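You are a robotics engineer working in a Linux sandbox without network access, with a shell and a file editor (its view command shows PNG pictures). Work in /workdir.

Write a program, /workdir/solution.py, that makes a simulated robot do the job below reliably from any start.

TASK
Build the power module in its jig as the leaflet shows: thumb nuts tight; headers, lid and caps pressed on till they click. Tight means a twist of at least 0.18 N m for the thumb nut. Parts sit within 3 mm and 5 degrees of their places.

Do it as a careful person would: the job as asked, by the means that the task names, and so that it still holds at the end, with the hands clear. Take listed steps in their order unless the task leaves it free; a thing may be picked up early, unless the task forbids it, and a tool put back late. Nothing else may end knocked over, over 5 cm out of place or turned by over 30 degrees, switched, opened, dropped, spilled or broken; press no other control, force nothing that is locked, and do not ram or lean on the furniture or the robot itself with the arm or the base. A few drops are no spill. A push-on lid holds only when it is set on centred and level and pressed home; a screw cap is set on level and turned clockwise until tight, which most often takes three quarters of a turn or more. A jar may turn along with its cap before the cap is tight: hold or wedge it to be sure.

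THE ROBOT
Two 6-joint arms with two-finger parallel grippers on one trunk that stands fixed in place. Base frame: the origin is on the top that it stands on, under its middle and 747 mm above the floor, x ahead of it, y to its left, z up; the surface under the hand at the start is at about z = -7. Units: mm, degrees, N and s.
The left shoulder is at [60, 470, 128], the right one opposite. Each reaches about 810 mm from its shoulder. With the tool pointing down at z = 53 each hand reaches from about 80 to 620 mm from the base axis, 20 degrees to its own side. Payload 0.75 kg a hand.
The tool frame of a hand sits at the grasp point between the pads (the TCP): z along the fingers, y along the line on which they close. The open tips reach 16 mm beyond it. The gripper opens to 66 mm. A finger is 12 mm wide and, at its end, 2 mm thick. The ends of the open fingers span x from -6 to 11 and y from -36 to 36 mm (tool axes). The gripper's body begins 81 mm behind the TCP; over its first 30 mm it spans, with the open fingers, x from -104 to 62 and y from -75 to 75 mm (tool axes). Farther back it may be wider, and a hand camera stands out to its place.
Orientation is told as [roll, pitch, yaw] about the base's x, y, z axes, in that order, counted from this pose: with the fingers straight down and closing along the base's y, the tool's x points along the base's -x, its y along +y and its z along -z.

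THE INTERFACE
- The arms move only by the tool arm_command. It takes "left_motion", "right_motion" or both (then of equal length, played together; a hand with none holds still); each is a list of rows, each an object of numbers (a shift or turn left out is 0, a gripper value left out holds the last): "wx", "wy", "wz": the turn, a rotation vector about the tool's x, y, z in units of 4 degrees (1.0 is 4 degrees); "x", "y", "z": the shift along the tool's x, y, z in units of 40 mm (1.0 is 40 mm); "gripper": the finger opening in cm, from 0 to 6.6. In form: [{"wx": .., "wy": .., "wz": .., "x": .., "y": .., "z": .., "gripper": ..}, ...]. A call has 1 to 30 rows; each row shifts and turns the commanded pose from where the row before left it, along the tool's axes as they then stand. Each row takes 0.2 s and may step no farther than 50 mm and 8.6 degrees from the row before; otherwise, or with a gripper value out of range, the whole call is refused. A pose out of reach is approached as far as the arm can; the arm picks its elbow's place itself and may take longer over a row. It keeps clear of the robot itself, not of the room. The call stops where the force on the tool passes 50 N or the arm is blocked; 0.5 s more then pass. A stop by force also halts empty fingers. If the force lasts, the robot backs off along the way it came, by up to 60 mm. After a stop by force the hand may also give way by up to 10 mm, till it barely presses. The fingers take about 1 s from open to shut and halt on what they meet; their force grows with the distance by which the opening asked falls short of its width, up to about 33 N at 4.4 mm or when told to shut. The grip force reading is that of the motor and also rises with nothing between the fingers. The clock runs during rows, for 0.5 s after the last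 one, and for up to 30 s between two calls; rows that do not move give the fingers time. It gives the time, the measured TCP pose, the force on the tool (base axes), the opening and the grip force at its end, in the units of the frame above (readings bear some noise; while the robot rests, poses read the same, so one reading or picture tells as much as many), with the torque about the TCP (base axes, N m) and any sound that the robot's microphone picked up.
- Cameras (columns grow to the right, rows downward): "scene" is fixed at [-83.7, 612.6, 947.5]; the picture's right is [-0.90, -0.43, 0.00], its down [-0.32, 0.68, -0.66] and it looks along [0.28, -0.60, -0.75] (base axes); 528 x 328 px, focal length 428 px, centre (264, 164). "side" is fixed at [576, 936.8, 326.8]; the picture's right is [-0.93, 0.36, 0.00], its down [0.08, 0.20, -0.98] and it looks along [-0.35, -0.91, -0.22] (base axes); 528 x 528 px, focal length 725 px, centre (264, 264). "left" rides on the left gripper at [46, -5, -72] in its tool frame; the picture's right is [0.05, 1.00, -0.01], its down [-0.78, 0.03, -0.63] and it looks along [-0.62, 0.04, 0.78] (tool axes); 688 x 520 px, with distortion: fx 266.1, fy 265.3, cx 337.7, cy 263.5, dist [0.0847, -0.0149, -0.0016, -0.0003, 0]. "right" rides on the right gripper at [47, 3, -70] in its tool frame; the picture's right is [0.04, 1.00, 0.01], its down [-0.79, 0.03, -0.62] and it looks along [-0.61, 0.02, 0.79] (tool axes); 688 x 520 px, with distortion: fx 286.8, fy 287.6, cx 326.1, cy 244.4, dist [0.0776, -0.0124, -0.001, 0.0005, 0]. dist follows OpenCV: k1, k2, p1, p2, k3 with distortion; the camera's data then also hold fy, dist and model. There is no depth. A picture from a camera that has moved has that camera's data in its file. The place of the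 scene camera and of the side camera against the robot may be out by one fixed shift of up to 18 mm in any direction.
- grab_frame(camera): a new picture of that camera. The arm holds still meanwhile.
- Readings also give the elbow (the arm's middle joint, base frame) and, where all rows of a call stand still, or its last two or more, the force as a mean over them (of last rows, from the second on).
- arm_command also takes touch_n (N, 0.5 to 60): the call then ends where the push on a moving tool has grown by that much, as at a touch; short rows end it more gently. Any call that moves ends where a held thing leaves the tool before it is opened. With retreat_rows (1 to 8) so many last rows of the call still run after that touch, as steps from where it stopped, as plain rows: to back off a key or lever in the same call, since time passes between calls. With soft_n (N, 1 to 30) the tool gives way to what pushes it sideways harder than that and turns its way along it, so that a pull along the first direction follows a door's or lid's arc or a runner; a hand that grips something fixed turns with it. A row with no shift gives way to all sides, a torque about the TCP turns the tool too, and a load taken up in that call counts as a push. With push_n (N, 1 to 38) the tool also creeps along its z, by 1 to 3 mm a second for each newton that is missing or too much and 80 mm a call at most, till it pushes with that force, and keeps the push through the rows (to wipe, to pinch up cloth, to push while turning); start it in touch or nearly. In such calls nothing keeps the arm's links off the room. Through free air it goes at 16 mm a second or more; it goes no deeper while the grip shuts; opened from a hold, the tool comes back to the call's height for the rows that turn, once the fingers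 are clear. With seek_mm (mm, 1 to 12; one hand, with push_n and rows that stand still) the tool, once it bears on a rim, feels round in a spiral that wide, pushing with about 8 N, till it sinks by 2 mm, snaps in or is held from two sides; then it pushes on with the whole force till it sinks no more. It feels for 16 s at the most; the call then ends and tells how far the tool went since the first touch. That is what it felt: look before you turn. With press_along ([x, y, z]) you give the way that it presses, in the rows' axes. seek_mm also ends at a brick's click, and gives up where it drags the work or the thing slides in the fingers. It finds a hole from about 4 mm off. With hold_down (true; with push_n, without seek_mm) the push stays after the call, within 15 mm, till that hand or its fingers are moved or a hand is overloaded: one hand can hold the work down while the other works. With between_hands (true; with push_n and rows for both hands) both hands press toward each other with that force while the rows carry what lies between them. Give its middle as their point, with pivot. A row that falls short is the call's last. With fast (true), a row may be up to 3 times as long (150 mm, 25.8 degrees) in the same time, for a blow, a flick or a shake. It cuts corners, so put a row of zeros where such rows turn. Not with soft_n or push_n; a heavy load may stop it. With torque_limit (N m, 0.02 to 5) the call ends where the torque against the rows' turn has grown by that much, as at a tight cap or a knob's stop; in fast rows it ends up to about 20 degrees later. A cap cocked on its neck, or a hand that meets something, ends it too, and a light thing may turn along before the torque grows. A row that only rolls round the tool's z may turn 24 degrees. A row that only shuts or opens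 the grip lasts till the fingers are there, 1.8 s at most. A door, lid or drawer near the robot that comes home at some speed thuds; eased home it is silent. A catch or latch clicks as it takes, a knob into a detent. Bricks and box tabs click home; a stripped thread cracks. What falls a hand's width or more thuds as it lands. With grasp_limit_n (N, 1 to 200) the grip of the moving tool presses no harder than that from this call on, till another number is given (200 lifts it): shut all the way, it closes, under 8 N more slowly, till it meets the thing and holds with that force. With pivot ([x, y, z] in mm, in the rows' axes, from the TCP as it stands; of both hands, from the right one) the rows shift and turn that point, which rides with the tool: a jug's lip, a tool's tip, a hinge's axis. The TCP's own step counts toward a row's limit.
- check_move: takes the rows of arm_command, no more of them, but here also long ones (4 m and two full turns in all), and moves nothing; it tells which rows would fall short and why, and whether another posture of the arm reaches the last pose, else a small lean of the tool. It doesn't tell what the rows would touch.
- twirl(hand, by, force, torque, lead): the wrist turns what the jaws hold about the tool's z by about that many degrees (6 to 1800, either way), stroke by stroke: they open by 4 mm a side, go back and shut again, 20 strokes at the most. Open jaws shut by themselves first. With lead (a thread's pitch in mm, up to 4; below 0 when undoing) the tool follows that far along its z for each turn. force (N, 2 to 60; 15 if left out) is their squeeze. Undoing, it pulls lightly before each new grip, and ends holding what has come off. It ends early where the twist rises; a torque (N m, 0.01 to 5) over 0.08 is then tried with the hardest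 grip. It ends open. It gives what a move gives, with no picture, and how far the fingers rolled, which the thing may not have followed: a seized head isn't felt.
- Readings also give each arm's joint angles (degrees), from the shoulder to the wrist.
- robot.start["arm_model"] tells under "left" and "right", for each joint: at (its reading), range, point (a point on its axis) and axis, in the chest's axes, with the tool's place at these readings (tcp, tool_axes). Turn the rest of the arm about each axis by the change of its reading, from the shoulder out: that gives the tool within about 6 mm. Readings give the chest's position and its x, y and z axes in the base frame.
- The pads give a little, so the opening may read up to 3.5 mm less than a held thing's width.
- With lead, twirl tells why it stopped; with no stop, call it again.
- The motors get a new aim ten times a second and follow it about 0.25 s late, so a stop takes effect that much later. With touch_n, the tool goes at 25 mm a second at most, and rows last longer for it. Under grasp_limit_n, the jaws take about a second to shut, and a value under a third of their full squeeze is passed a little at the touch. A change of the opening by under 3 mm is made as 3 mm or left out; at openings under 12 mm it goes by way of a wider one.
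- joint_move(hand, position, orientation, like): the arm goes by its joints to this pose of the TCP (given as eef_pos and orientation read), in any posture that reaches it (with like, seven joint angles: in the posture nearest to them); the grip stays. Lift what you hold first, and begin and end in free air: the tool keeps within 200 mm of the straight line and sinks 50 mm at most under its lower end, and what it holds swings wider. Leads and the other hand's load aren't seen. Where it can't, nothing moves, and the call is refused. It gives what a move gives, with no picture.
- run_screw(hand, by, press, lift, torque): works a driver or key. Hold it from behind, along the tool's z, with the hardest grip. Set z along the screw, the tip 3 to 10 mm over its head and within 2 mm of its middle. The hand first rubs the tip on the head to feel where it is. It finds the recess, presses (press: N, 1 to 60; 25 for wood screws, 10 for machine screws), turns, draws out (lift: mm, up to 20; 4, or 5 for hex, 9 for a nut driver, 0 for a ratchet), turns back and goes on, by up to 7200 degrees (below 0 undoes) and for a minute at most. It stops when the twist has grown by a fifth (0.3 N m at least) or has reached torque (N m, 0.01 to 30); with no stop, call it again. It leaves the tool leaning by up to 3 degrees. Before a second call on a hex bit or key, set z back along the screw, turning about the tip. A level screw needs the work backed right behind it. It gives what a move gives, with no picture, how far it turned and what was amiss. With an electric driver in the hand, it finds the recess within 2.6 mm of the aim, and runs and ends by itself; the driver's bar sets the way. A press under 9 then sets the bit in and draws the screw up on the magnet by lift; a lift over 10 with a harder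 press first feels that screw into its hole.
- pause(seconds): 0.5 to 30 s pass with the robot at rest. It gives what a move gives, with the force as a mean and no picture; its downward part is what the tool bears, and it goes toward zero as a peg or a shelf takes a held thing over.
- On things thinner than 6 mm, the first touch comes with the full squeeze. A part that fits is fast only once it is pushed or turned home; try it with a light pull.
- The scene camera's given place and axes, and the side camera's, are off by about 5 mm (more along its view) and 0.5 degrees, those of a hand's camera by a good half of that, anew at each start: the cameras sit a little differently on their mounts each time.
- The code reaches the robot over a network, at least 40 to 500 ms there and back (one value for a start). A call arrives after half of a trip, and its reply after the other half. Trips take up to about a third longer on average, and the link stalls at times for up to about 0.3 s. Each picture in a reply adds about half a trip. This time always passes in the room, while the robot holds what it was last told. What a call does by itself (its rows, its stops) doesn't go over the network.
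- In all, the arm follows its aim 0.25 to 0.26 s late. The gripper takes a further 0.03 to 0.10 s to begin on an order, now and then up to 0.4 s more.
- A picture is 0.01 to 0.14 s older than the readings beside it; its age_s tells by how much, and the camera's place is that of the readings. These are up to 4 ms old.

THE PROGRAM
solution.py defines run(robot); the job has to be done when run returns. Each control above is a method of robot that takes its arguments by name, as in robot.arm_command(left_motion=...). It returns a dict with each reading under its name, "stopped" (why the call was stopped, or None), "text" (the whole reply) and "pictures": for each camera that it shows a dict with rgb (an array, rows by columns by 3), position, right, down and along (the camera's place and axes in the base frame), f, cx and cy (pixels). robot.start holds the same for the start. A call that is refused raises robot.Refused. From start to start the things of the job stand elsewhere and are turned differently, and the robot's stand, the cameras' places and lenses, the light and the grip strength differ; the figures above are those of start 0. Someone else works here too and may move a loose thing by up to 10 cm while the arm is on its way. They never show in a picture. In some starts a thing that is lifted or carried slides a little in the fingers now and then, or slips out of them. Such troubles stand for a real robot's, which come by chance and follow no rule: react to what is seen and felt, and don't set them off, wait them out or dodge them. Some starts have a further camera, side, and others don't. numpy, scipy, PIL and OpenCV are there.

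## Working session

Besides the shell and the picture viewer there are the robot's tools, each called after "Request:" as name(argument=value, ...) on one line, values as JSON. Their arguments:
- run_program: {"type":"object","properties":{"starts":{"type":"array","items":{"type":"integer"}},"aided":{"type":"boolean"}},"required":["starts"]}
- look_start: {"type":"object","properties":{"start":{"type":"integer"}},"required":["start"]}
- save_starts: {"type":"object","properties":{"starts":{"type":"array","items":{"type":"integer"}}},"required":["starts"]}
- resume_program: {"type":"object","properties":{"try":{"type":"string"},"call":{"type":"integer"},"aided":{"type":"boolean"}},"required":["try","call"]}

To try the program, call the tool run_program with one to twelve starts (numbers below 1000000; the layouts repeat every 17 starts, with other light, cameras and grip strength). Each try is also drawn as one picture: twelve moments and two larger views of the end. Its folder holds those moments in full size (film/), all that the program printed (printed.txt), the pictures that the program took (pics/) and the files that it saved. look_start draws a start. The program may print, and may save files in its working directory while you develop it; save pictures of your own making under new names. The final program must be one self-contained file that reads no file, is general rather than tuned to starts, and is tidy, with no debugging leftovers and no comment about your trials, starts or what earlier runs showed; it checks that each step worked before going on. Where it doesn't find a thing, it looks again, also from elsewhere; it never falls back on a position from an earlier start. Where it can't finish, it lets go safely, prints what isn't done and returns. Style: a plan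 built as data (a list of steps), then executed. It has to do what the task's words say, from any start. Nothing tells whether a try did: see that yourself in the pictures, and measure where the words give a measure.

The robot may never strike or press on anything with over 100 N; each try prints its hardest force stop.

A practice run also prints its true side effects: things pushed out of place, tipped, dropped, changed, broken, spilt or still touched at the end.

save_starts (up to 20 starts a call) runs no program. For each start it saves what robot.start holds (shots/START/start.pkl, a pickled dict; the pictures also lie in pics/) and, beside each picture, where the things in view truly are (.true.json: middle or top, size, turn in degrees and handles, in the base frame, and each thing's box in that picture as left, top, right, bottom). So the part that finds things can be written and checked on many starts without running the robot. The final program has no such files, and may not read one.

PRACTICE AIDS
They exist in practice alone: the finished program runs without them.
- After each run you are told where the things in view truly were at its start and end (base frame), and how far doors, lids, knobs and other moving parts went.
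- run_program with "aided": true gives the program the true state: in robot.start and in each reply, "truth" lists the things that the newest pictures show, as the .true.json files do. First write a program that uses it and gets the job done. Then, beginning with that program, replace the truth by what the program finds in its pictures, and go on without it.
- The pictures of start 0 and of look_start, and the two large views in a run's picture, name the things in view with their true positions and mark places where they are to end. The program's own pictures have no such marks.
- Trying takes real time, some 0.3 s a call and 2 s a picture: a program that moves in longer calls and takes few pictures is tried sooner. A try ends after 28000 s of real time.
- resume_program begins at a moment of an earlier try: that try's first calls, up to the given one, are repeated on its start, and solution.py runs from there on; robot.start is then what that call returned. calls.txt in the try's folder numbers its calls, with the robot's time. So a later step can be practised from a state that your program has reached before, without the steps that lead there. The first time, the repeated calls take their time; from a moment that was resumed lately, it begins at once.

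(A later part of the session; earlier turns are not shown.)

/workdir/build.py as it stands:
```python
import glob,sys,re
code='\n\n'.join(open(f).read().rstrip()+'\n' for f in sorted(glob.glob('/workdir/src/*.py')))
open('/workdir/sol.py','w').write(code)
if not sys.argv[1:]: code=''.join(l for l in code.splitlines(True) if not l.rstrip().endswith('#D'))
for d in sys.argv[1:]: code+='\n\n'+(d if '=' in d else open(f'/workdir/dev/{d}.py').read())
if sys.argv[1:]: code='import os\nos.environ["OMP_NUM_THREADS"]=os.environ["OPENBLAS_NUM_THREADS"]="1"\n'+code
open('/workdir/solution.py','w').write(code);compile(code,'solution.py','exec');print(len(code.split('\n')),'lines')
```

```bash
cd /workdir && python3 build.py log state main drop "DEV.update(tries=11)" && cat dev/main.py dev/state.py dev/log.py && df -h . | tail -1
```

```text
2297 lines
def run(robot):
    global ROBOT
    start = int(os.getcwd().split('start')[-1].split('_')[0])
    k = 0
    try:
        if robot.start['clock'] > 5:
            bench, headers, *k = resume(robot, {start: FROM[start][:2]}); k = FROM[start][2] if len(FROM[start]) > 2 else k[0]
            bench.shapes = {name: model(kind.model, bench.scale) for name, kind in KINDS.items()}
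            for p in bench.parts: p.shape = bench.shapes[p.name]
            if 'patch' in DEV:
                for a in bench.arms: a.note(robot.start); a.relax()
                exec(DEV['patch'], globals(), dict(bench=bench, step=make_plan(headers)[k]))
        else:
            robot = ROBOT = Logged(robot)
            bench = Bench(robot)
            headers = [s.name for s in persevere(bench, 'get ready', get_ready) if 'header' in s.name][::2]
            print('RES', ''.join(h[0] for h in headers), 'missing', bench.missing(GOOD_FIT), 'scale %.3f' % bench.scale)
        plan = make_plan(headers)
        for k in range(k, min(len(plan), DEV.get('until', 99))):
            step = plan[k]; DEV['step'] = step.name
            if step.name.split()[-1] in DEV.get('skip', ()): continue
            save_state(bench, headers, k); print('==', k, step, step.seat)
            persevere(bench, step, step.action, step)
        save_state(bench, headers, k + 1)
        withdraw(bench)
        print('RES done', robot_n(), ROBOT.clock, 'cpu', round(time.process_time()))
    except GiveUp as e: print('RES gave up at', k, e)
    except Exception: print('RES crash', traceback.format_exc()[-900:])
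DEV = {}
U6 = np.array([1, 1, 1, DEG, DEG, DEG])
def robot_n(): return '#%d' % ROBOT.n
def _state(self): return {k: v for k, v in self.__dict__.items() if k != 'robot'}
def draw(p, items, k=2, camera=None, others=()):
    im = cv2.resize(p.rgb[..., ::-1], None, fx=k, fy=k, interpolation=cv2.INTER_CUBIC)
    return im
def snap(tag, p, shape, place, camera=None, size=260, others=()):
    u = visible_edges(View(p, p.camera if camera is None else camera), shape, place, others)[1]
    with open('fits.pkl', 'ab') as f: pickle.dump((tag, getattr(p, 'n', 0), p.arm.side, place, p.camera if camera is None else camera, DEV.get('step')), f)
    if not len(u): return
    c = (u.min(0) + u.max(0)) / 2; r = np.ptp(u, axis=0).max() * .6 + 25; k = size / 2 / r
    M = np.array([[-k, 0, size / 2 + k * c[0]], [0, -k, size / 2 + k * c[1]]])
    im = cv2.warpAffine(np.ascontiguousarray(p.rgb[..., ::-1]), M, (size, size), flags=cv2.INTER_CUBIC)
    for q in u @ M[:, :2].T + M[:, 2]: cv2.circle(im, tuple(np.rint(q * 16).astype(int)), 9, (255, 0, 255), -1, cv2.LINE_AA, 4)
    cv2.putText(im, '%d %s' % (ROBOT.n, tag), (3, 14), 0, .5, (0, 255, 255))
    os.makedirs('snaps', exist_ok=True); cv2.imwrite('snaps/%04d_%d_%s.jpg' % (ROBOT.n, len(os.listdir('snaps')), tag), im, [1, 92])
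class _P(pickle.Pickler):
    def persistent_id(self, o):
        if o is ROBOT: return 'ROBOT'
        if isinstance(o, type) and globals().get(o.__name__) is o and o.__module__ == Arm.__module__: return o.__name__
class _U(pickle.Unpickler):
    def persistent_load(self, k): return globals()[k]
def save_state(*things):
    with open('state_%04d.pkl' % ROBOT.n, 'wb') as f: _P(f).dump(things)
    print('STATE', ROBOT.n, 'clock', ROBOT.clock, 'cpu', round(time.process_time()))
def load_state(path):
    ROBOT.n = int(path[-8:-4])
    return _U(open('/workdir/' + path, 'rb')).load()
def resume(robot, table):
    global ROBOT
    ROBOT = Logged(robot); start = int(os.getcwd().split('start')[-1].split('_')[0]); DEV['start'] = start
    d, n = table[start]
    return load_state('runs/%s_start%d/state_%04d.pkl' % (d, start, n))
def odd(r): return ' | '.join(l for l in r['text'].split('\n') if l and not l.startswith(('left', 'right', 'chest')))

_photo = Arm.photograph
def _ph(self):
    p = DEV["picture"] = _photo(self); p.n = ROBOT.n
    return p
Arm.photograph = _ph
import pickle, time, sys, traceback
np.set_printoptions(precision=2, suppress=True, linewidth=220)
cv2.setNumThreads(1)
class Logged:
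    """Passes calls on to the robot and records them (pictures without pixels; the harness saves those)."""
    def __init__(self, robot):
        self.robot, self.start, self.Refused, self.n = robot, robot.start, robot.Refused, 0
        self.f = open('calls.pkl', 'wb'); self.dump('start', {}, robot.start); self.clock = 0
    def dump(self, name, kw, r):
        r = {**r, 'pictures': {c: {k: v for k, v in p.items() if k != 'rgb'} for c, p in r.get('pictures', {}).items()}}
        pickle.dump((name, kw, r), self.f); self.f.flush()
    def __getattr__(self, name):
        def call(**kw):
            self.n += 1
            try: r = getattr(self.robot, name)(**kw)
            except self.Refused as e:
                print('REFUSED', name, e); self.dump(name, kw, {'refused': str(e)}); raise
            self.dump(name, kw, r); self.clock = r.get('clock', self.clock)
            odd = [l for l in r.get('text', '').split('\n') if l and not l.startswith(('left_', 'right_', 'clock', 'chest', 'left joints', 'right joints'))]
            if odd and name != 'grab_frame': print('   #%d %s:' % (self.n, name), ' | '.join(odd))
            return r
        return call
import builtins
def print(*a, **k):
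    with open('out.txt', 'a') as f: builtins.print(*a, file=f, **k)
    if a and str(a[0]).startswith(('RES', 'REFUSED')): builtins.print(*a, **k)
/dev/vda        252G   11G   71G  14% /
```

```bash
cd /workdir && cat src/50_models.py src/60_world.py src/75_finding.py
```

```text
# ---------------------------------------------------------------- models, at nominal size

BOTH, THREE = (-1, 1), (-1, 0, 1)
BED = 24.5          # height of the jig's block over the bench
TRUNK_FRONT = 27
STUD_X, PITCH = 72, 34.5
LID_LABEL = (0, -11, 15.4)
TOP_VIEW = (100, 45, 2.5)   # where the leaflet shows the module from above


def corner_screws(diameter, x, y, z):
    return [Solid(Disc(diameter, a * x, b * y), 0, z, 'top') for a in BOTH for b in BOTH]


def stud_holes(z):
    return [Mark(Disc(7.15, k * STUD_X), z) for k in BOTH]


# name: solids, flat marks, spacing of the edge points
MODELS = {
    'jig': ([Solid(box(219, 98), 0, 10, ''), Solid(box(166.4, 34.3), 10, BED, 'top')]
            + [Solid(Disc(6, k * STUD_X), BED, BED + 18.5, 'side') for k in BOTH] + corner_screws(8.5, 100, 40, 11.35),
            [Mark(box(70.2, 13.2, 0, -40), 10.1), Mark(np.array([[-75.3, -33.8], [-65, -47.2], [-54.7, -33.8]]), 10.1)], 3),
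    'left tray': ([Solid(box(208, 267.8), 0, 5.3, 'top')]
                  + [Solid(box(7, 241, k * 36, 4.4), 5.3, 12.8, 'top foot') for k in BOTH]
                  + corner_screws(5.3, 98.2, 128.3, 7.1), [], 6),
    'right tray': ([Solid(box(208, 247.4), 0, 5.6, 'top')]
                   + [Solid(box(27.9, 17.9, k * 60.1, 29.9), 5.6, 11.5, 'top') for k in THREE]
                   + [Solid(Disc(5, k * 35, 90), 5.6, 13.6, '') for k in BOTH] + corner_screws(5.6, 98.2, 118.05, 7.5),
                   [Mark(box(59.8, 10.5, 0, -117.8), 5.6)], 4),
    'leaflet': ([Solid(box(420, 297, 0, 148.5), -200, 0, 'top')], [], 6),
    'room for the leaflet': ([Solid(box(560, 315, 0, 150), -200, 0)], [], 30),
    'wall': ([Solid(box(1800, 100, 0, 460), 0, 900)], [], 100),
    'trunk': ([Solid(Disc(112), -20, 45), Solid(box(80, 80), 45, 105), Solid(box(150, 64, TRUNK_FRONT - 75), 105, 700)], [], 30),
    'arm base': ([Solid(box(260, 210, -28), -150, -104), Solid(Disc(140), -104, 35)], [], 30),
    'plate': ([Solid(box(164, 53.8), 0, 4, 'top side')], stud_holes(4), 4),
    'housing': ([Solid(box(106, 54), 0, 16, 'top side'), Solid(box(164, 40), 0, 6, 'top side')],
                stud_holes(6) + [Mark(box(32.2, 36.2, k * PITCH, 6.5), 16) for k in THREE]
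                + [Mark(box(19, 9, k * PITCH, -20.4), 16) for k in THREE], 4),
    'nut': ([Solid(Disc(14.9), 0, 22.5, 'side foot'), Solid(Disc(26.9), 23.3, 34), Solid(Disc(24), 22.5, 35.1, 'top foot')],
            [Mark(Disc(6.3), 0, -1), Mark(Disc(6.3), 35.1)], 2),
    'substrate': ([Solid(box(30.9, 34.9), 0, 2.2, 'outline'), Solid(Disc(11.8, 0, 8), 2, 34, 'side foot'),
                   Solid(Disc(9, 0, 8), 34, 36.7, 'top')], [Mark(box(9, 9, k * 7, -6), 2.4) for k in BOTH], 2),
    'header': ([Solid(box(18.1, 7.9), 1.6, 26.1), Solid(box(16.6, 6), 0, 1.6, 'foot')], [], 1.5),
    'lid': ([Solid(box(111.8, 41.3), 8, 15, 'top side'), Solid(box(100, 33), 0, 8, '')],
            [Mark(Disc(14.8, k * PITCH, 8.2), 15) for k in THREE] + [Mark(box(70.1, 13.1, 0, -11), 15.4)], 3),
    'cap': ([Solid(Disc(18.9), 0, 12.9), Solid(Disc(16.1), 12.9, 14.5, 'top')], [Mark(Disc(12.5), 0, -1)], 2),
}


def model(name, scale=1.):
    return Shape(*MODELS[name], scale)


# A kind of part: its model, its colour and range of hues, how many there are, how often it matches
# itself in a turn about its upright, and the ways in which it can rest on the bench.
Kind = namedtuple('Kind', 'model colour hues count symmetry rests')
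UPRIGHT, LYING, ON_EDGE, ON_HEAD = np.eye(4), spin('x', 90 * DEG), spin('y', -90 * DEG), spin('x', np.pi)
TIPPED = [spin('x', 120 * DEG), spin('x', -97 * DEG), spin('y', 107 * DEG), spin('y', -107 * DEG)]
ANY_HUE = (-60, 300)
KINDS = {
    'plate': Kind('plate', 'warm', (0, 50), 1, 2, [UPRIGHT]),
    'housing': Kind('housing', 'white', ANY_HUE, 1, 1, [UPRIGHT]),
    'nut': Kind('nut', 'warm', (24, 64), 2, 12, [ON_EDGE, UPRIGHT, ON_HEAD]),
    'substrate': Kind('substrate', 'warm', (-10, 52), 3, 1, [UPRIGHT] + TIPPED),
    'blue header': Kind('header', 'blue', ANY_HUE, 1, 2, [LYING, UPRIGHT, ON_EDGE]),
    'green header': Kind('header', 'green', ANY_HUE, 1, 2, [LYING, UPRIGHT, ON_EDGE]),
    'yellow header': Kind('header', 'warm', (32, 75), 1, 2, [LYING, UPRIGHT, ON_EDGE]),
    'lid': Kind('lid', 'white', ANY_HUE, 1, 1, [UPRIGHT]),
    'cap': Kind('cap', 'warm', (-40, 26), 3, 12, [UPRIGHT, ON_EDGE, ON_HEAD]),
}


@dataclass(eq=False)
class Part(Thing):
    score: float = 0.           # how well it fitted the pictures
    seated: bool = False
    ends_known: bool = False    # true once it is sure which end is its top

    @property
    def kind(self):
        return KINDS[self.name]

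    @property
    def flip(self):
        """The move, in its own axes, that changes its ends."""
        return shift(self.shape.high * Z) @ ON_HEAD
# ---------------------------------------------------------------- the bench, and moving about on it

class Bench:
    """What is known of the things on the bench, and both arms' ways between them."""

    PARKED = np.array([0, -14, 100, 0, 90, 0]) * DEG

    def __init__(self, robot):
        self.arms = [Arm(robot, side) for side in ('left', 'right')]
        self.top, self.scale = -5., .96
        self.fixtures = {arm.side + ' arm': Thing('arm base', model('arm base'), arm.shoulder @ spin('z', -arm.sign * 90 * DEG))
                         for arm in self.arms}
        self.fixtures['trunk'] = Thing('trunk', model('trunk'), np.eye(4))
        self.shapes, self.parts, self.lost = {}, [], []
        self.busy = self.arms[0]    # the arm that has worked last; the other one is parked
        self.held = None            # the grasp, while a hand holds a part
        self.unknown_height = 55.   # how high things may stand that haven't been seen yet

    def missing(self, score=0.):
        """The kinds of which not every part is known with at least this score."""
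        return [name for name, kind in KINDS.items()
                if sum(part.name == name and part.score >= score for part in self.parts) < kind.count]

    def add(self, part):
        """Takes in a part that was found; of two in one place, or one too many, the worst fit goes."""
        def in_its_place(other):
            return np.linalg.norm(other.middle - part.middle) < 10 and (other.name == part.name or not other.seated)

        self.parts.append(part)
        for rivals, room in ((in_its_place, 1), (lambda other: other.name == part.name, part.kind.count)):
            for other in sorted(filter(rivals, self.parts), key=lambda other: -other.score - other.seated)[room:]:
                self.parts.remove(other)

    def lose(self, part):
        """Forgets a part that isn't where it was thought to be."""
        self.parts.remove(part)
        self.lost.append(part)

    def loose(self, name):
        return [part for part in self.parts if part.name == name and not part.seated]

    def neighbours(self, part, reach=90):
        return [other for other in self.parts
                if other is not part and other.shape.distance(apply(inv(other.place), part.middle[None]))[0] < reach]

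    def distance(self, points, ignore=()):
        """How far each point is from the nearest thing, up to 60 mm."""
        flat = points.reshape(-1, 3)
        nearest = np.minimum(flat[:, 2] - self.top - self.unknown_height, 80)
        for thing in [*self.fixtures.values(), *self.parts]:
            if thing not in ignore and not (self.held and thing is self.held.part):
                skin = apply(thing.place, thing.shape.skin)
                near = np.flatnonzero(flat[:, 2] < skin[:, 2].max() + 60)
                near = near[((flat[near] > skin.min(0) - 70) & (flat[near] < skin.max(0) + 70)).all(1)]
                nearest[near] = np.minimum(nearest[near], thing.shape.distance(apply(inv(thing.place), flat[near])))
        return nearest.reshape(points.shape[:-1])

    def floor(self, point, reach):
        """The height of what is fixed in place under a point, or within reach of it."""
        x, y, z = grid(np.linspace(-reach, reach, 11), np.linspace(-reach, reach, 3), np.arange(1, 60))
        column = np.c_[x + point[0], y + point[1], z + self.top]
        firm = [self.fixtures[name] for name in LANDMARKS] + [part for part in self.parts if part.seated]
        inside = np.any([thing.shape.distance(apply(inv(thing.place), column)) < 0 for thing in firm], 0)
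        return column[inside, 2].max(initial=self.top)

    def clearance(self, arm, joints):
        """For each of a stack of postures, the least gap that the arm and its load leave to anything."""
        balls = coarse_hand_balls(arm.opening)
        if self.held:
            skin = apply(self.held.hold, self.held.part.shape.skin)
            balls = np.vstack([balls, at_height(skin[::1 + len(skin) // 60], 0)])
        frames = arm.frames_at(np.nan_to_num(joints))
        forearm = apply(frames[2], np.outer([120, 180, 240], Z))
        return np.min([(self.distance(apply(frames[6], balls[:, :3])) - balls[:, 3]).min(-1),
                       self.distance(forearm).min(-1) - 36, own_gap(joints, arm.opening)], 0)

    def route(self, arm, start, goal):
        """Joint angles along a way to the goal that bends upward and inward round what is in between."""
        if spare_travel(goal) < -5:
            raise Trouble(f'a pose is out of the {arm.side} arm\'s reach')
        count = int((abs(goal - start) / DEG / [4, 4, 5, 12, 10, 15]).max()) + 2
        direct = np.linspace(start, goal, count)
        rise, pull = grid([0, -50, -25, 12, 25, 45, 70, 100, 140, 190], [0, 35, 80, 140])
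        wrists = links(direct)[4][:, None, :3, 3]
        wrists = wrists + rise[:, None] * Z - pull[:, None] * unit(wrists * [1, 1, 0])
        options = np.repeat(direct[:, None], len(rise), 1)
        options[..., :3] = joints_for(shift(wrists + HAND * Z))[..., :3]
        gaps = self.clearance(arm, options)
        gaps[spare_travel(options) < min(0, spare_travel(direct).min()) - .1] = -99
        from_start, to_goal = np.arange(count), np.arange(count)[::-1]
        wanted = np.minimum(28, np.minimum(gaps[0, 0] + 14 * from_start, gaps[-1, 0] + 14 * to_goal))
        wanted = np.maximum(wanted, 16 if count > 2 else 0)
        cost = 30 * np.maximum(wanted[:, None] - gaps, 0) ** 2 + (12 if self.held else 2) * rise + pull
        jump = (rise[:, None] - rise) ** 2 + (pull[:, None] - pull) ** 2
        total, came_from = jump[0] + cost[0], []
        for row in cost[1:]:
            came_from.append((total[:, None] + jump).argmin(0))
            total = (total[:, None] + jump).min(0) + row
        chosen = [(total + jump[0]).argmin()]
        for earlier in came_from[::-1]:
            chosen.insert(0, earlier[chosen[0]])
        if (gaps[range(count), chosen] < np.minimum(np.minimum(wanted - 12, 6), gaps[0, 0] - 1 + 5 * from_start)).any():
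            raise Trouble(f'the {arm.side} arm has no free way')
        return np.vstack([start, options[range(count), chosen], goal])

    def travel(self, arm, goal):
        """Takes the arm to these joint angles; the other arm first makes room."""
        if goal is not self.PARKED:
            self.park(*[other for other in self.arms if other is not arm])
            self.busy = arm
        try:
            knots = self.route(arm, arm.joints, goal)
        except Trouble:
            knots = np.vstack([self.route(arm, arm.joints, self.PARKED), self.route(arm, self.PARKED, goal)])
        tools = arm.tool_at(knots)
        steps = np.array([untwist(step) for step in inv(tools[:-1]) @ tools[1:]])
        rows = np.maximum(np.linalg.norm(steps[:, :3], axis=1) / (32 if self.held else 40),
                          np.linalg.norm(steps[:, 3:], axis=1) / (7.6 * DEG))
        along = np.r_[0, np.cumsum(rows + 1e-6)]
        ease = min(.4, along[-1] / 2)
        times = np.r_[np.linspace(ease, along[-1] - ease, int(np.ceil(along[-1] - 2 * ease)) + 1), along[-1]]
        arm.follow(np.array([np.interp(times, along, joint) for joint in knots.T]).T)

    def park(self, *arms):
        for arm in arms:
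            if abs(arm.joints - self.PARKED).max() > 5 * DEG:
                self.travel(arm, self.PARKED)

    def viewpoints(self, arm, target, distances, slants, bearings, gap=18):
        """Postures from which the hand camera has the target in the free part of its picture."""
        distance, slant, bearing, roll = grid(distances, slants, bearings, around(12))
        gaze = (shift(target) @ spin('z', bearing) @ spin('y', slant * DEG) @ shift(np.outer(distance, Z))
                @ DOWN @ spin('z', roll))
        joints = arm.solve(gaze @ spin('y', 20 * DEG) @ shift(-arm.eye[:3, 3]))
        joints = joints[spare_travel(joints) > 2]
        return joints[self.clearance(arm, joints) > gap] if len(joints) else joints
# ---------------------------------------------------------------- finding the parts

Spot = namedtuple('Spot', 'picture colour pixel at radius area hue rank')
WEAK_FIT, GOOD_FIT, FALLEN_FIT, SURE_FIT = .45, .52, .56, .65


def hidden_by(things, points, eye, grow=0.):
    return np.any([np.zeros(len(points), bool)] + [thing.hides(points, eye, grow) for thing in things], 0)


def spots(bench, picture, colour):
    """The patches of a colour that lie on the bench; those seen best have the lowest rank."""
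    eye, tall = picture.camera[:3, 3], [thing for name, thing in bench.fixtures.items() if name not in LANDMARKS]
    _, labels, stats, middles = cv2.connectedComponentsWithStats(picture.mask(colour))
    for k in np.flatnonzero(stats[1:, 4] > 40) + 1:
        at, beside, below = picture.on_level(middles[k] + [[0, 0], [1, 0], [0, 1]], bench.top + 10)
        area = stats[k, 4] * abs(np.cross(beside - at, below - at) @ unit(eye - at))
        slant, distance = angle_between(eye - at, Z), np.linalg.norm(eye - at)
        on_bench = -120 < at[0] < 700 and abs(at[1]) < 640 and not hidden_by(tall, at[None], eye)[0]
        if on_bench and area > 60 and slant < 62 * DEG and distance < 480:
            patch = np.uint8(labels == k)
            cut = (cv2.dilate(patch, None) & picture.blind).any()
            hue = hue_of(np.array(cv2.mean(picture.rgb, patch)[:3]) / picture.arm.grey)
            yield Spot(picture, colour, middles[k], at, stats[k, 2:4].max() / 2, area, hue, distance * (1 + slant ** 2 + 2 * cut))


def colour_match(view, part, others):
    """How much more the part's colour shows within its outline than just round it, from -1 to 1."""
    size, eye = np.linalg.norm(part.shape.high - part.shape.low) + 10, view.camera[:3, 3]
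    facing = shift(part.middle) @ turn_onto(Z, eye - part.middle)
    points = sheet(facing, size, size, size / 28).reshape(-1, 3)
    pixels = view.picture.project(apply(inv(view.camera), points))
    points = points + size * unit(points - eye)
    free = ~view.picture.is_blind(pixels) & ~hidden_by(others, points, eye, 1)
    column, row = np.rint(pixels[free]).astype(int).T
    coloured = view.picture.mask(part.kind.colour)[row, column]
    core, body, halo = [part.hides(points[free], eye, grow) for grow in (-.5, 1.5, 5)]
    return coloured[core].sum() / (core.sum() + 1) - coloured[halo & ~body].sum() / ((halo & ~body).sum() + 1)


def views_of(bench, part, pictures, most=4):
    """The few pictures that show a part best, from directions that differ."""
    middle, skin, ranks, chosen = part.middle, apply(part.place, part.shape.skin), {}, []
    for picture in pictures:
        eye, local = picture.camera[:3, 3], apply(inv(picture.camera), skin)
        unseen = (picture.is_blind(picture.project(local)) | (local[:, 2] < 20)).mean()
        slant, distance = angle_between(eye - middle, Z), np.linalg.norm(eye - middle)
        if unseen < .5 and distance < 480 and slant < 70 * DEG and not hidden_by(bench.fixtures.values(), middle[None] + 4 * Z, eye)[0]:
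            ranks[picture] = distance * (1 + slant ** 2 / 3 + 3 * unseen), eye - middle
    while ranks and len(chosen) < most:
        best = min(ranks, key=lambda picture: ranks[picture][0])
        chosen.append(View(best, best.camera, .4))
        ranks = {picture: entry for picture, entry in ranks.items() if angle_between(entry[1], ranks[best][1]) > 12 * DEG}
    return chosen


def rating(part, found, views, others):
    """How good a part's fit is, by edges and colour together."""
    if part.kind.colour == 'white' or found.score < .4:
        return found.score ** 1.5
    match = np.median([colour_match(view, Part(part.name, part.shape, found.place), others) for view in views])
    pale_side_shows = part.name == 'substrate' and found.place[2, 2] < .5
    return found.score * np.clip(.4 + .7 * match + .25 * pale_side_shows, 0, 1)


def measure(bench, part, views, spread=(5, 5, 5, 10, 10, 12), radii=(5, 4, 3, 2, 2), slide=0):
    """Fits a loose part to the views and rates the fit; colour in front of seated parts only counts for a part that is known."""
    others = bench.neighbours(part)
    found = fit(part.shape, part.place, views, spread, radii, others, slide)
    return found._replace(score=rating(part, found, views, [other for other in others if not (other.seated and part in bench.parts)]))


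def turns_to_try(kind, shape, rest):
    count = 24 if shape.high[0] < 30 else 72
    return around(count)[:count // kind.symmetry if abs(rest[2, 2]) > .99 else count]


def resting_places(bench, name, spot):
    """The places where a part of this kind could rest so as to look like the spot."""
    kind, shape = KINDS[name], bench.shapes[name]
    coloured = np.multiply(LID_LABEL, bench.scale) if name == 'lid' else shape.middle
    under, beside = bench.floor(spot.at, 0), bench.floor(spot.at, shape.high[0] / 2)
    for rest, floor in itertools.product(kind.rests, {under, beside, min(under, bench.top + 5)}):
        turns = spin('z', turns_to_try(kind, shape, rest))
        height = -apply(rest, shape.skin - coloured)[:, 2].min()
        yield shift(spot.picture.on_level(spot.pixel, floor + height)[0]) @ turns @ rest @ shift(-coloured)


def sunk(bench, part):
    """Whether a part would lie deep in the bench, a tray or the jig, as one does that is fitted to a label there."""
    skin = apply(part.place, part.shape.skin) + 9 * Z
    return skin[:, 2].min() < bench.top or any(
        (thing.shape.distance(apply(inv(thing.place), skin)) < 0).mean() > .1 for thing in map(bench.fixtures.get, LANDMARKS))


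def identify(bench, spot, names, pictures):
    """The parts that might explain a spot, each fitted to the pictures."""
    view = View(spot.picture, spot.picture.camera)
    for name in names:
        kind, shape = KINDS[name], bench.shapes[name]
        share = spot.area / np.sort(shape.high - shape.low)[1:].prod()
        least, most = (.07, .9) if kind.colour == 'white' else (.2, 2.6)
        if kind.colour == spot.colour and kind.hues[0] <= spot.hue <= kind.hues[1] and least < share < most:
            edge_field = spot.picture.edge_field(spot.pixel[None], 40 + 3 * spot.radius, 1 + spot.radius / 50)
            guesses = np.vstack(list(resting_places(bench, name, spot)))
            places = sweep(shape, guesses, view, edge_field, int(3 + spot.radius / 3), 3)
            for place in places + [place @ spin('z', np.pi) for place in places if name == 'housing']:
                first = fit(shape, place, [view], (5, 5, 1.5, 5, 5, 10), (5, 4, 3))
                part = Part(name, shape, first.place)
                views = views_of(bench, part, pictures) if first.score > .4 else []
                if len(views) > 1:
                    part.place, part.score = measure(bench, part, views, slide=7)[:2]
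                    if not sunk(bench, part):
                        yield part


def discover(bench, pictures):
    """Adds to the bench the missing parts that these pictures show."""
    colours, tried = {KINDS[name].colour for name in bench.missing()}, []
    seen = [spot for picture in pictures for colour in colours for spot in spots(bench, picture, colour)]
    for spot in sorted(seen, key=lambda spot: spot.rank):
        alike = [part for part in bench.parts if part.kind.colour == spot.colour and part.score >= SURE_FIT and not part.seated]
        if hidden_by(alike, spot.picture.on_level(spot.pixel, bench.top), spot.picture.camera[:3, 3], 2)[0] \
                or sum(old.colour == spot.colour and np.linalg.norm(old.at - spot.at) < 20 for old in tried) > 2:
            continue
        tried.append(spot)
        part = max(identify(bench, spot, bench.missing(SURE_FIT), pictures), key=lambda part: part.score, default=None)
        if part and part.score > .35: print('  spot', spot.colour, spot.at, part.name, round(part.score, 2))  #D
        if part and part.score > WEAK_FIT:
            bench.add(part)
```

```bash
cd /workdir && cat src/80_grasping.py src/82_looking.py
```

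```text
# ---------------------------------------------------------------- choosing a grasp

PAD = np.array([3.6, 0, 12])        # where the fingers bear on a part, in tool axes
ALL_ROUND, LEANS = np.arange(0, 360, 15), np.arange(-60, 61, 7.5)

# How a model may be taken: its width there, the points between the pads, the hand's turns and leans
# from straight down when the model rests in the given way, and a cost for a grip that is a last resort.
Grip = namedtuple('Grip', 'width points turns leans rest cost', defaults=(ALL_ROUND, LEANS, UPRIGHT, 0))
GRIPS = {
    'plate': [Grip(53.8, [(x, 0, z) for x in (0, -8, 8) for z in (0, 2, 4.2)], (0, 180), LEANS[5:-5]),
              Grip(53.8, [(x, 0, z) for x in (0, -14, 14, -22, 22) for z in (2, 4.7)], (0, 180), LEANS[6:-6], cost=5)],
    'housing': [Grip(54, [(x, 0, z) for x in (0, -17, 17) for z in (8, 12)], (0, 180), LEANS[5:-5])],
    'nut': [Grip(26.4, [(0, 0, 27.5)]), Grip(26.4, [(0, 0, 28.5)], (0, 180), LEANS[4:-4:2], ON_EDGE),
            Grip(35.1, [(0, 0, 17.5)], (90, 270), LEANS[4:-4:2], ON_EDGE),
            Grip(26.4, [(0, 0, 27.5)], ALL_ROUND, (-52.5, -45, -37.5, 0, 37.5, 45, 52.5), ON_HEAD),
            Grip(14.9, [(0, 0, 13)], ALL_ROUND, (-45, 0, 45), ON_HEAD)],
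    'substrate': [Grip(11.8, [(0, 8, 26)]),
                  Grip(11.8, [(x, 8, 24) for x in (-2, 2)], (0, 180), (-60, -50, 50, 60), cost=5),
                  Grip(11.8, [(0, y, 24) for y in (6, 10)], (90, 270), (-60, -50, 50, 60), cost=5)],
    'header': [Grip(18.1, [(0, y, 19) for y in (0, 1, 2, 3, 4)], (90, 270)), Grip(7.9, [(0, 0, 19)], (0, 180)),
               Grip(18.1, [(0, y, z) for y in (1.5, 3) for z in (7, 13, 20)], (90, 270), LEANS[4:-4:2], LYING),
               Grip(26.1, [(x, y, 13) for y in (1.5, 3) for x in (-4, 0, 4)], (0, 180), LEANS[4:-4:2], LYING),
               Grip(7.9, [(2, 0, 13)], (0, 180), LEANS[4:-4:2], ON_EDGE)],
    'lid': [Grip(41.5, [(x, 0, z) for x in (-17.25, 17.25, -46, 46) for z in (12.5, 14.5)], (0, 180), LEANS[5:-5])],
    'cap': [Grip(18.9, [(0, 0, 7), (0, 0, 9)]), Grip(18.9, [(0, 0, 6.5)], (0, 180), LEANS[2:-2:2], ON_EDGE),
            Grip(18.9, [(0, 0, 6.5)], ALL_ROUND, (-45, 45), ON_HEAD)],
}
REGRASP_COST = 4        # how much awkwardness it is worth to save setting a part down on the way


@dataclass(eq=False)
class Grasp:
    part: Part
    arm: Arm
    hold: np.ndarray        # the part's pose in tool axes
    width: float
    origin: np.ndarray      # the place that the part is taken from
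    target: np.ndarray      # the place that it is taken to
    final: bool             # false if it is only set down there for a better grasp
    cost: float


def holds_of(bench, part):
    """Every way to hold a part: its poses in tool axes, the widths, and how much each is disliked."""
    holds, widths, dislike = [], [], []
    for width, points, turns, leans, rest, cost in GRIPS[part.kind.model]:
        turn, point, lean = grid(turns, range(len(points)), leans)
        at = np.array(points)[point.astype(int)]
        hand = spin('z', turn * DEG) @ spin('y', lean * DEG) @ DOWN @ shift(-PAD)
        holds.append(inv(shift(at * bench.scale) @ inv(rest) @ hand))
        widths.append(0 * turn + width * bench.scale)
        dislike.append(cost + np.linalg.norm((at - points[0]) * [.03, .3, .3], axis=1))
    return np.vstack(holds), np.concatenate(widths), np.concatenate(dislike)


def from_above(tools):
    """Whether in these poses the hand points downward enough, and its fingers close level enough."""
    return (tools[:, 2, 2] < -.45) & (abs(tools[:, 2, 1]) < .68)


def strain(arm, tools):
    """How awkward these tool poses are for an arm; infinite where it can't come to them or leave them."""
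    poses = np.array([shift(-8 * Z) @ tools, shift(45 * Z) @ tools, tools @ shift(-55 * Z)])
    joints, shoulder = arm.solve(poses), arm.shoulder[:2, 3]
    reach, corner = poses[..., :2, 3] - HAND * poses[..., :2, 2] - shoulder, [TRUNK_FRONT, 0] - shoulder
    nearest = np.minimum(reach @ corner / (reach ** 2).sum(-1), 1)[..., None] * reach
    spare = np.minimum(spare_travel(joints), (np.linalg.norm(nearest - corner, axis=-1) - 55) / 2).min(0)
    folded = (spare > 2) & (joints[0, :, 2] > 130 * DEG)
    spare[folded] = np.minimum(spare[folded], own_gap(joints[:, folded], 36).min(0) - 6)
    lean = angle_between(tools[:, :3, 2], -Z) / DEG
    cost = (lean / 25) ** 2 + (np.maximum(20 - spare, 0) / 8) ** 2
    for tried in arm.tried:
        change = inv(tried) @ tools
        cost += (np.linalg.norm(change[:, :3, 3], axis=1) < 40) * (.5 + 2 * np.exp(4 * (np.trace(change, 0, 1, 2) - 4)))
    return np.where(spare > 2, cost, np.inf)


def crowding(bench, tools, opening, part):
    """How near the hand comes to other things at these poses and on its way there; infinite if it touches."""
    balls = hand_balls(min(opening, 66))
    body = balls[balls[:, 3] > 4]
    balls = np.vstack([balls, body - [0, 0, 28, 0], body - [0, 0, 55, 0]])
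    gaps = bench.distance(apply(tools, balls[:, :3]), [part]) - balls[:, 3] - np.clip(-balls[:, 2] / 16, 0, 6)
    return np.where((gaps > 0).all(1), (np.maximum(4 - gaps, 0) ** 2).sum(1) / 60, np.inf)


def count_holds(bench, part, place):
    """In how many ways a part could be taken if it lay in this place."""
    holds, widths, _ = holds_of(bench, part)
    tools = place @ inv(holds)
    usable = from_above(tools) & np.isfinite([strain(arm, tools) for arm in bench.arms]).any(0)
    return sum(np.isfinite(crowding(bench, tools[usable & (widths == width)], width + 12, part)).sum() for width in set(widths))


def seen_end_on(arm, part, holds):
    """A cost for the holds in which the camera looks along a tall part, and so can't tell its tilt."""
    eyes = apply(inv(holds), arm.eye[None, :3, 3])[:, 0] - part.shape.middle
    return 9 * np.clip((32 - angle_between(eyes, Z) / DEG) / 12, 0, 1) * (part.shape.high[2] > part.shape.high[0])


def free_spots(bench, part, count=12):
    """Level spots that are clear of everything and easy to reach."""
    radius = np.linalg.norm(part.shape.high - part.shape.low) / 2 + 8
    reach, angle = grid(np.linspace(0, radius, 4), around(16))
    spots = np.c_[tuple(grid(np.arange(100, 480, 25), np.arange(-450, 451, 25), bench.top + np.array([0, 5.4])))]
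    discs = spots[:, None] + np.c_[reach * np.cos(angle), reach * np.sin(angle), 0 * angle]
    borne = bench.distance(discs - Z, bench.parts).max(1) < 0
    clear = np.min([bench.distance(discs + height * Z, [part]).min(1) for height in (2, 12)], 0) > 1
    spots = spots[borne & clear]
    awkward = np.hypot(spots[:, 0] - 300, abs(spots[:, 1]) - 170) - 8 * bench.distance(spots + 45 * Z, [part])
    chosen = []
    for spot in spots[np.argsort(awkward)]:
        if len(chosen) < count and all(np.linalg.norm(spot - other) > 70 for other in chosen):
            chosen.append(spot)
    return chosen


def lying_on(spot, part, rest, turns):
    """The places of a part that rests on a spot in this way, with each of these turns."""
    height = -apply(rest, part.shape.skin - part.shape.middle)[:, 2].min()
    return shift(spot + height * Z) @ spin('z', turns) @ rest @ shift(-part.shape.middle)


def stopovers(bench, part):
    """Places where a part can be set down for a new grasp."""
    rests = [rest for rest in part.kind.rests if abs(rest[2, :3]).max() > .999]
    for spot, rest in itertools.product(free_spots(bench, part), rests):
        yield from lying_on(spot, part, rest, around(12))


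def cheapest_way(bench, part, targets, between=()):
    """The first grasp on the best way of a part to any of the targets, over any places between; None if there is none."""
    holds, widths, dislike = holds_of(bench, part)
    places, to_tool = [part.place, *targets, *between], inv(holds)
    costs = np.full((len(places), 2, len(holds)), np.inf)
    for cost, place in zip(costs, places):
        tools = place @ to_tool
        usable = from_above(tools)
        slope = abs(tools[usable, 2, 1])
        cost[:, usable] = [strain(arm, tools[usable]) + 10 * slope ** 2 + 15 * (slope > .42) for arm in bench.arms]
    costs[1:1 + len(targets)] += seen_end_on(bench.busy, part, holds)
    links_, is_target = costs.reshape(len(places), -1), np.isin(np.arange(len(places)) - 1, range(len(targets)))
    carry = REGRASP_COST + np.tile(dislike, 2)
    checked = set()
    while True:
        to_go = np.where(is_target, 0, np.inf)
        for _ in range(3):
            onward = links_ + to_go[:, None]
            totals = links_ + carry + onward.min(0)
            to_go = np.where(is_target, 0, totals.min(1))
        if np.isinf(to_go[0]):
            return None
        way = [0]
        while not is_target[way[-1]]:
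            way.append(onward[:, totals[way[-1]].argmin()].argmin())
        if checked.issuperset(way):
            arm, hold = divmod(totals[0].argmin(), len(holds))
            return Grasp(part, bench.arms[arm], holds[hold], widths[hold], part.place, places[way[1]], len(way) == 2, to_go[0])
        for index, width in itertools.product(set(way) - checked, set(widths)):
            usable = np.isfinite(costs[index]).any(0) & (widths == width)
            opening = width + (8 if is_target[index] else 12)
            costs[index][:, usable] += crowding(bench, places[index] @ to_tool[usable], opening, part)
        checked.update(way)


def choose_grasp(bench, part, place):
    """How to take a part on its way to a place: straight there if that is easy, else over a stopover."""
    turn_to_rest(part)
    direct = cheapest_way(bench, part, turned(part, place))
    if direct and direct.cost < 2.5 * REGRASP_COST:
        return direct
    return cheapest_way(bench, part, turned(part, place), stopovers(bench, part))


def turned(part, place):
    """All places that are as good as this one, by the part's symmetry."""
    return place @ spin('z', around(part.kind.symmetry))


def nearest_turn(part, place):
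    """Of the places as good as this one, that which is turned most like the part now."""
    turn = inv(place) @ part.place
    angle, notch = np.arctan2(turn[1, 0] - turn[0, 1], turn[0, 0] + turn[1, 1]), 2 * np.pi / part.kind.symmetry
    return place @ spin('z', angle if part.kind.symmetry > 2 else notch * round(angle / notch))


def turn_to_rest(part):
    """Turns a part by its symmetry, which changes nothing, so that it is most like one of its rests."""
    if part.kind.symmetry > 2:
        part.place = part.place @ spin('z', np.arctan2(part.place[2, 1], part.place[2, 0]))
    elif part.kind.symmetry == 2 and part.place[2, :2].sum() < 0:
        part.place = part.place @ spin('z', np.pi)
# ---------------------------------------------------------------- looking closely, and searching

def nearest_arm(bench, point):
    return min(bench.arms, key=lambda arm: np.linalg.norm(arm.base[:3, 3] - point) - 60 * (arm is bench.busy))


def close_look(bench, arm, part, count=2):
    """Pictures of a part from near by, each from another side."""
    size, pictures = np.linalg.norm(part.shape.high - part.shape.low), []
    postures = bench.viewpoints(arm, part.middle, 110 + size * np.array([.5, 1.2, 1.2]) + [0, 0, 70], (0, 20, 40), around(8))
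    sides = (arm.tool_at(postures) @ arm.eye)[:, :3, 3] - part.middle
    if arm.opening < 60:
        arm.grip(66)
    for _ in range(min(count, len(postures))):
        apart = np.min([0 * sides[:, 0] + .9] + [angle_between(sides, old.camera[:3, 3] - part.middle) for old in pictures], 0)
        bench.travel(arm, postures[np.argmin(abs(postures - arm.joints).max(1) + np.linalg.norm(sides, axis=1) / 50 - 4 * apart)])
        pictures.append(arm.photograph())
    return pictures


def landings(bench, part, seat, views):
    """Places where a lost part may have come down: in its seat, caught askew over it, or tumbled onto whatever is near."""
    seat = nearest_turn(part, seat)
    yield from shift(np.outer([0, 4, 8], Z)) @ seat
    beside, over, roll, pitch = grid(range(-24, 25, 8), range(0, 21, 5), range(-48, 49, 12), (-7, 0, 7))
    guesses = [seat @ shift(np.c_[0 * over, beside, over]) @ spin('y', pitch * DEG) @ spin('x', roll * DEG)]
    spots = part.middle + np.c_[tuple(grid(range(-30, 31, 10), range(-30, 31, 10), [0]))]
    rests = part.kind.rests + [spin('y', angle * DEG) for angle in (-130, -110, -70, -50, -30) if part.kind.symmetry > 2]
    guesses += [lying_on(np.r_[spot[:2], floor], part, rest, turns_to_try(part.kind, part.shape, rest))
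                for spot in spots for floor in {bench.floor(spot, 0), bench.floor(spot, 7)} for rest in rests]
    for view in views:
        yield from sweep(part.shape, np.vstack(guesses), view, view.picture.edge_field(np.zeros((1, 2)), 999, 1.3), 8, 25)


def find_fallen(bench, lost, seat, pictures):
    """Seeks a lost part by its edges, since among other things it may make no patch of colour of its own."""
    views, parts = [View(picture, picture.camera, .4) for picture in pictures], []
    for place in landings(bench, lost, seat, views):
        found = fit(lost.shape, place, views, (5, 5, 5, 12, 12, 12), (7, 5, 4, 3, 2, 2), bench.neighbours(lost), 10)
        part = Part(lost.name, lost.shape, found.place, rating(lost, found, views, []) * found.count / (found.count + 10))
        if all(np.linalg.norm(other.middle - part.middle) > 10 for other in bench.parts if other.name == part.name):
            parts.append(part)
    part = max(parts, key=lambda part: part.score)
    print('  fallen', robot_n(), part.name, round(part.score, 2), untwist(inv(seat) @ part.place) / U6)  #D
    if part.score > FALLEN_FIT and len(views) > 1:
        bench.add(part)


def look_for_parts(bench, point, distance):
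    """Looks for missing parts round a point, from above and at a slant; gives the pictures."""
    target = np.r_[point[:2], bench.floor(point, 7)]
    arm = nearest_arm(bench, target)
    arm.grip(66)
    pictures = list(filter(None, [look_down(bench, arm, target, distance, slants) for slants in ((0, 15, 30), (25, 40))]))
    discover(bench, pictures)
    return pictures
    

def search(bench, name, seat):
    """Looks for a missing part round where it was lost and, unless another will do for now, all over the bench."""
    for lost, distance in itertools.product(bench.lost, (180, 280)):
        if lost.name == name and name in bench.missing(SURE_FIT if distance > 200 else .8):
            find_fallen(bench, lost, seat, look_for_parts(bench, lost.middle, distance))
    bench.lost = [lost for lost in bench.lost if lost.name != name or name in bench.missing()]
    for distance, sign, (x, y) in itertools.product((220, 300), BOTH, SURVEY):
        if name in bench.missing() and not bench.loose(name):
            look_for_parts(bench, (x, y * sign), distance)


def rest_on_floor(bench, part):
    """Takes out a small error in a loose part's height, by setting it on what lies under it."""
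    skin = apply(part.place, part.shape.skin)
    lowest = skin[skin[:, 2] < skin[:, 2].min() + 1.5]
    floor = max(bench.floor(point, 0) for point in lowest[::1 + len(lowest) // 6])
    gap = lowest[:, 2].mean() - floor
    if abs(gap) < 2:
        part.place = shift(-.7 * gap * Z) @ part.place


def pins_shown(picture, face, scale):
    """How clearly a header's end face shows its row of four pins."""
    colours = picture.colours_at(sheet(face, 14.4 * scale, 4.2 * scale, .18 * scale))
    colours = cv2.GaussianBlur(np.nan_to_num(colours), (1, 0), sigmaX=.1, sigmaY=2.5)
    colours -= cv2.blur(colours, (20, 1))
    ripple = np.linalg.norm((colours * np.exp(2j * np.pi * np.arange(colours.shape[1]) / 20)[:, None]).mean(1), axis=1)
    return (1.41 * ripple ** 2 / (np.linalg.norm(colours.std(1), axis=1) + .01)).max()


def top_shown(picture, part, end, scale):
    """How clearly a picture shows the top of a header or cap at this end; sure from 2 on."""
    view = View(picture, picture.camera)
    seen, reverse = [fit(part.shape, place, [view], (1, 1, .5, 1, 1, 2), (4, 3, 2)) for place in (end, end @ part.flip)]
    if part.name == 'cap':
        return 1.2 + 10 * (seen.score - reverse.score)
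    return pins_shown(picture, seen.place @ shift(part.shape.high * Z), scale)


def check_ends(bench, arm, part):
    """Looks at a part's ends, and turns its model round if its top is at the other one."""
    ends, signs = (part.place, part.place @ part.flip), [1.2, 1.2]
    postures = bench.viewpoints(arm, part.middle, (115, 135, 160), (0, 35, 50), around(16), 12)
    eyes = (arm.tool_at(postures) @ arm.eye)[:, :3, 3]
    others = [*bench.fixtures.values(), *bench.neighbours(part)]
    for index, end in enumerate(ends):
        face = end @ shift(part.shape.high * Z)
        askew = angle_between(eyes - face[:3, 3], face[:3, 2])
        effort = np.linalg.norm(eyes - face[:3, 3], axis=1) / 40 + 4 * askew + .4 * abs(postures - arm.joints).max(1)
        choice = next((k for k in np.argsort(effort) if askew[k] < 62 * DEG and not hidden_by(others, face[None, :3, 3], eyes[k], 1)[0]), None)
        if choice is not None and max(signs) < 2:
            bench.travel(arm, postures[choice])
            signs[index] = top_shown(arm.photograph(), part, end, bench.scale)
            snap('end%.1f' % signs[index], DEV['picture'], part.shape, end)  #D
    print('  ends', np.array(signs))  #D
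    part.place, part.ends_known = ends[np.argmax(signs)], max(signs) > 2


def inspect(bench, arm, part):
    """Measures a loose part from near by; gives the pictures."""
    pictures = close_look(bench, arm, part)
    views = views_of(bench, part, pictures)
    found = measure(bench, part, views, (3, 3, 2, 5, 5, 8), slide=10)
    if part.name == 'cap' and not part.ends_known:
        part.place = part.place @ part.flip
        found = max(found, measure(bench, part, views, (3, 3, 2, 5, 5, 8), slide=10), key=lambda found: found.score)
    print('  inspect', part.name, robot_n(), round(found.score, 2), len(views), untwist(inv(part.place) @ found.place) / U6)  #D
    for view in views: snap('insp%.2f' % found.score, view.picture, part.shape, found.place)  #D
    if found.score < GOOD_FIT:
        bench.lose(part)
        discover(bench, pictures)
        raise Trouble(f'the {part.name} is not where it was')
    part.place, part.score = found.place, max(found.score, SURE_FIT)
    rest_on_floor(bench, part)
    return pictures


def aligned_view(bench, picture):
    """The view of a picture, its camera shifted by what the jig and the housing on it tell."""
    view, information, pull = View(picture, picture.camera), np.eye(3), np.zeros(3)
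    things = [bench.fixtures['jig']] + bench.neighbours(bench.fixtures['jig'], 130)
    for thing in things:
        if thing.name == 'jig' or thing.name == 'housing' and thing.seated:
            others = [other for other in things if other is not thing]
            found = fit(thing.shape, thing.place, [view], (1.5, 1.5, 1, .01, .01, .01), (4, 3, 2), others)
            print('    align', thing.name, round(found.score, 2), found.count, found.place[:3, 3] - thing.place[:3, 3])  #D
            if found.score > .6:
                information = information + found.information[:3, :3] / 10
                pull += found.information[:3, :3] / 10 @ (thing.place - found.place)[:3, 3]
    return View(picture, shift(np.linalg.solve(information, pull)) @ view.camera, .2)


def look_at_seat(bench, part, seat):
    """Measures a part on the jig; gives how far it is beside and over its seat, and how far it is turned."""
    starts = [part.place] + [shift(height * Z) @ nearest_turn(part, seat) for height in (0, 3, 6)]
    for arm in sorted(bench.arms, key=lambda arm: arm is not bench.busy):
        views = [aligned_view(bench, picture) for picture in close_look(bench, arm, part)]
        found = max((fit(part.shape, start, views, (2, 2, 4, 4, 4, 3), (6, 4, 3, 2, 2), bench.neighbours(part)) for start in starts),
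                    key=lambda found: found.score * found.count / (found.count + 10))
        for view in views: snap('seat%.2f' % found.score, view.picture, part.shape, found.place, view.camera, others=bench.neighbours(part))  #D
        if found.score > .42:
            part.place = found.place
            off = untwist(inv(nearest_turn(part, seat)) @ part.place)
            print('  seat', part.name, robot_n(), round(found.score, 2), found.count, off / U6)  #D
            return np.linalg.norm(off[:2]), off[2], np.linalg.norm(off[3:]) / DEG
    bench.lose(part)
    raise Trouble(f'the {part.name} is not on its seat')
```

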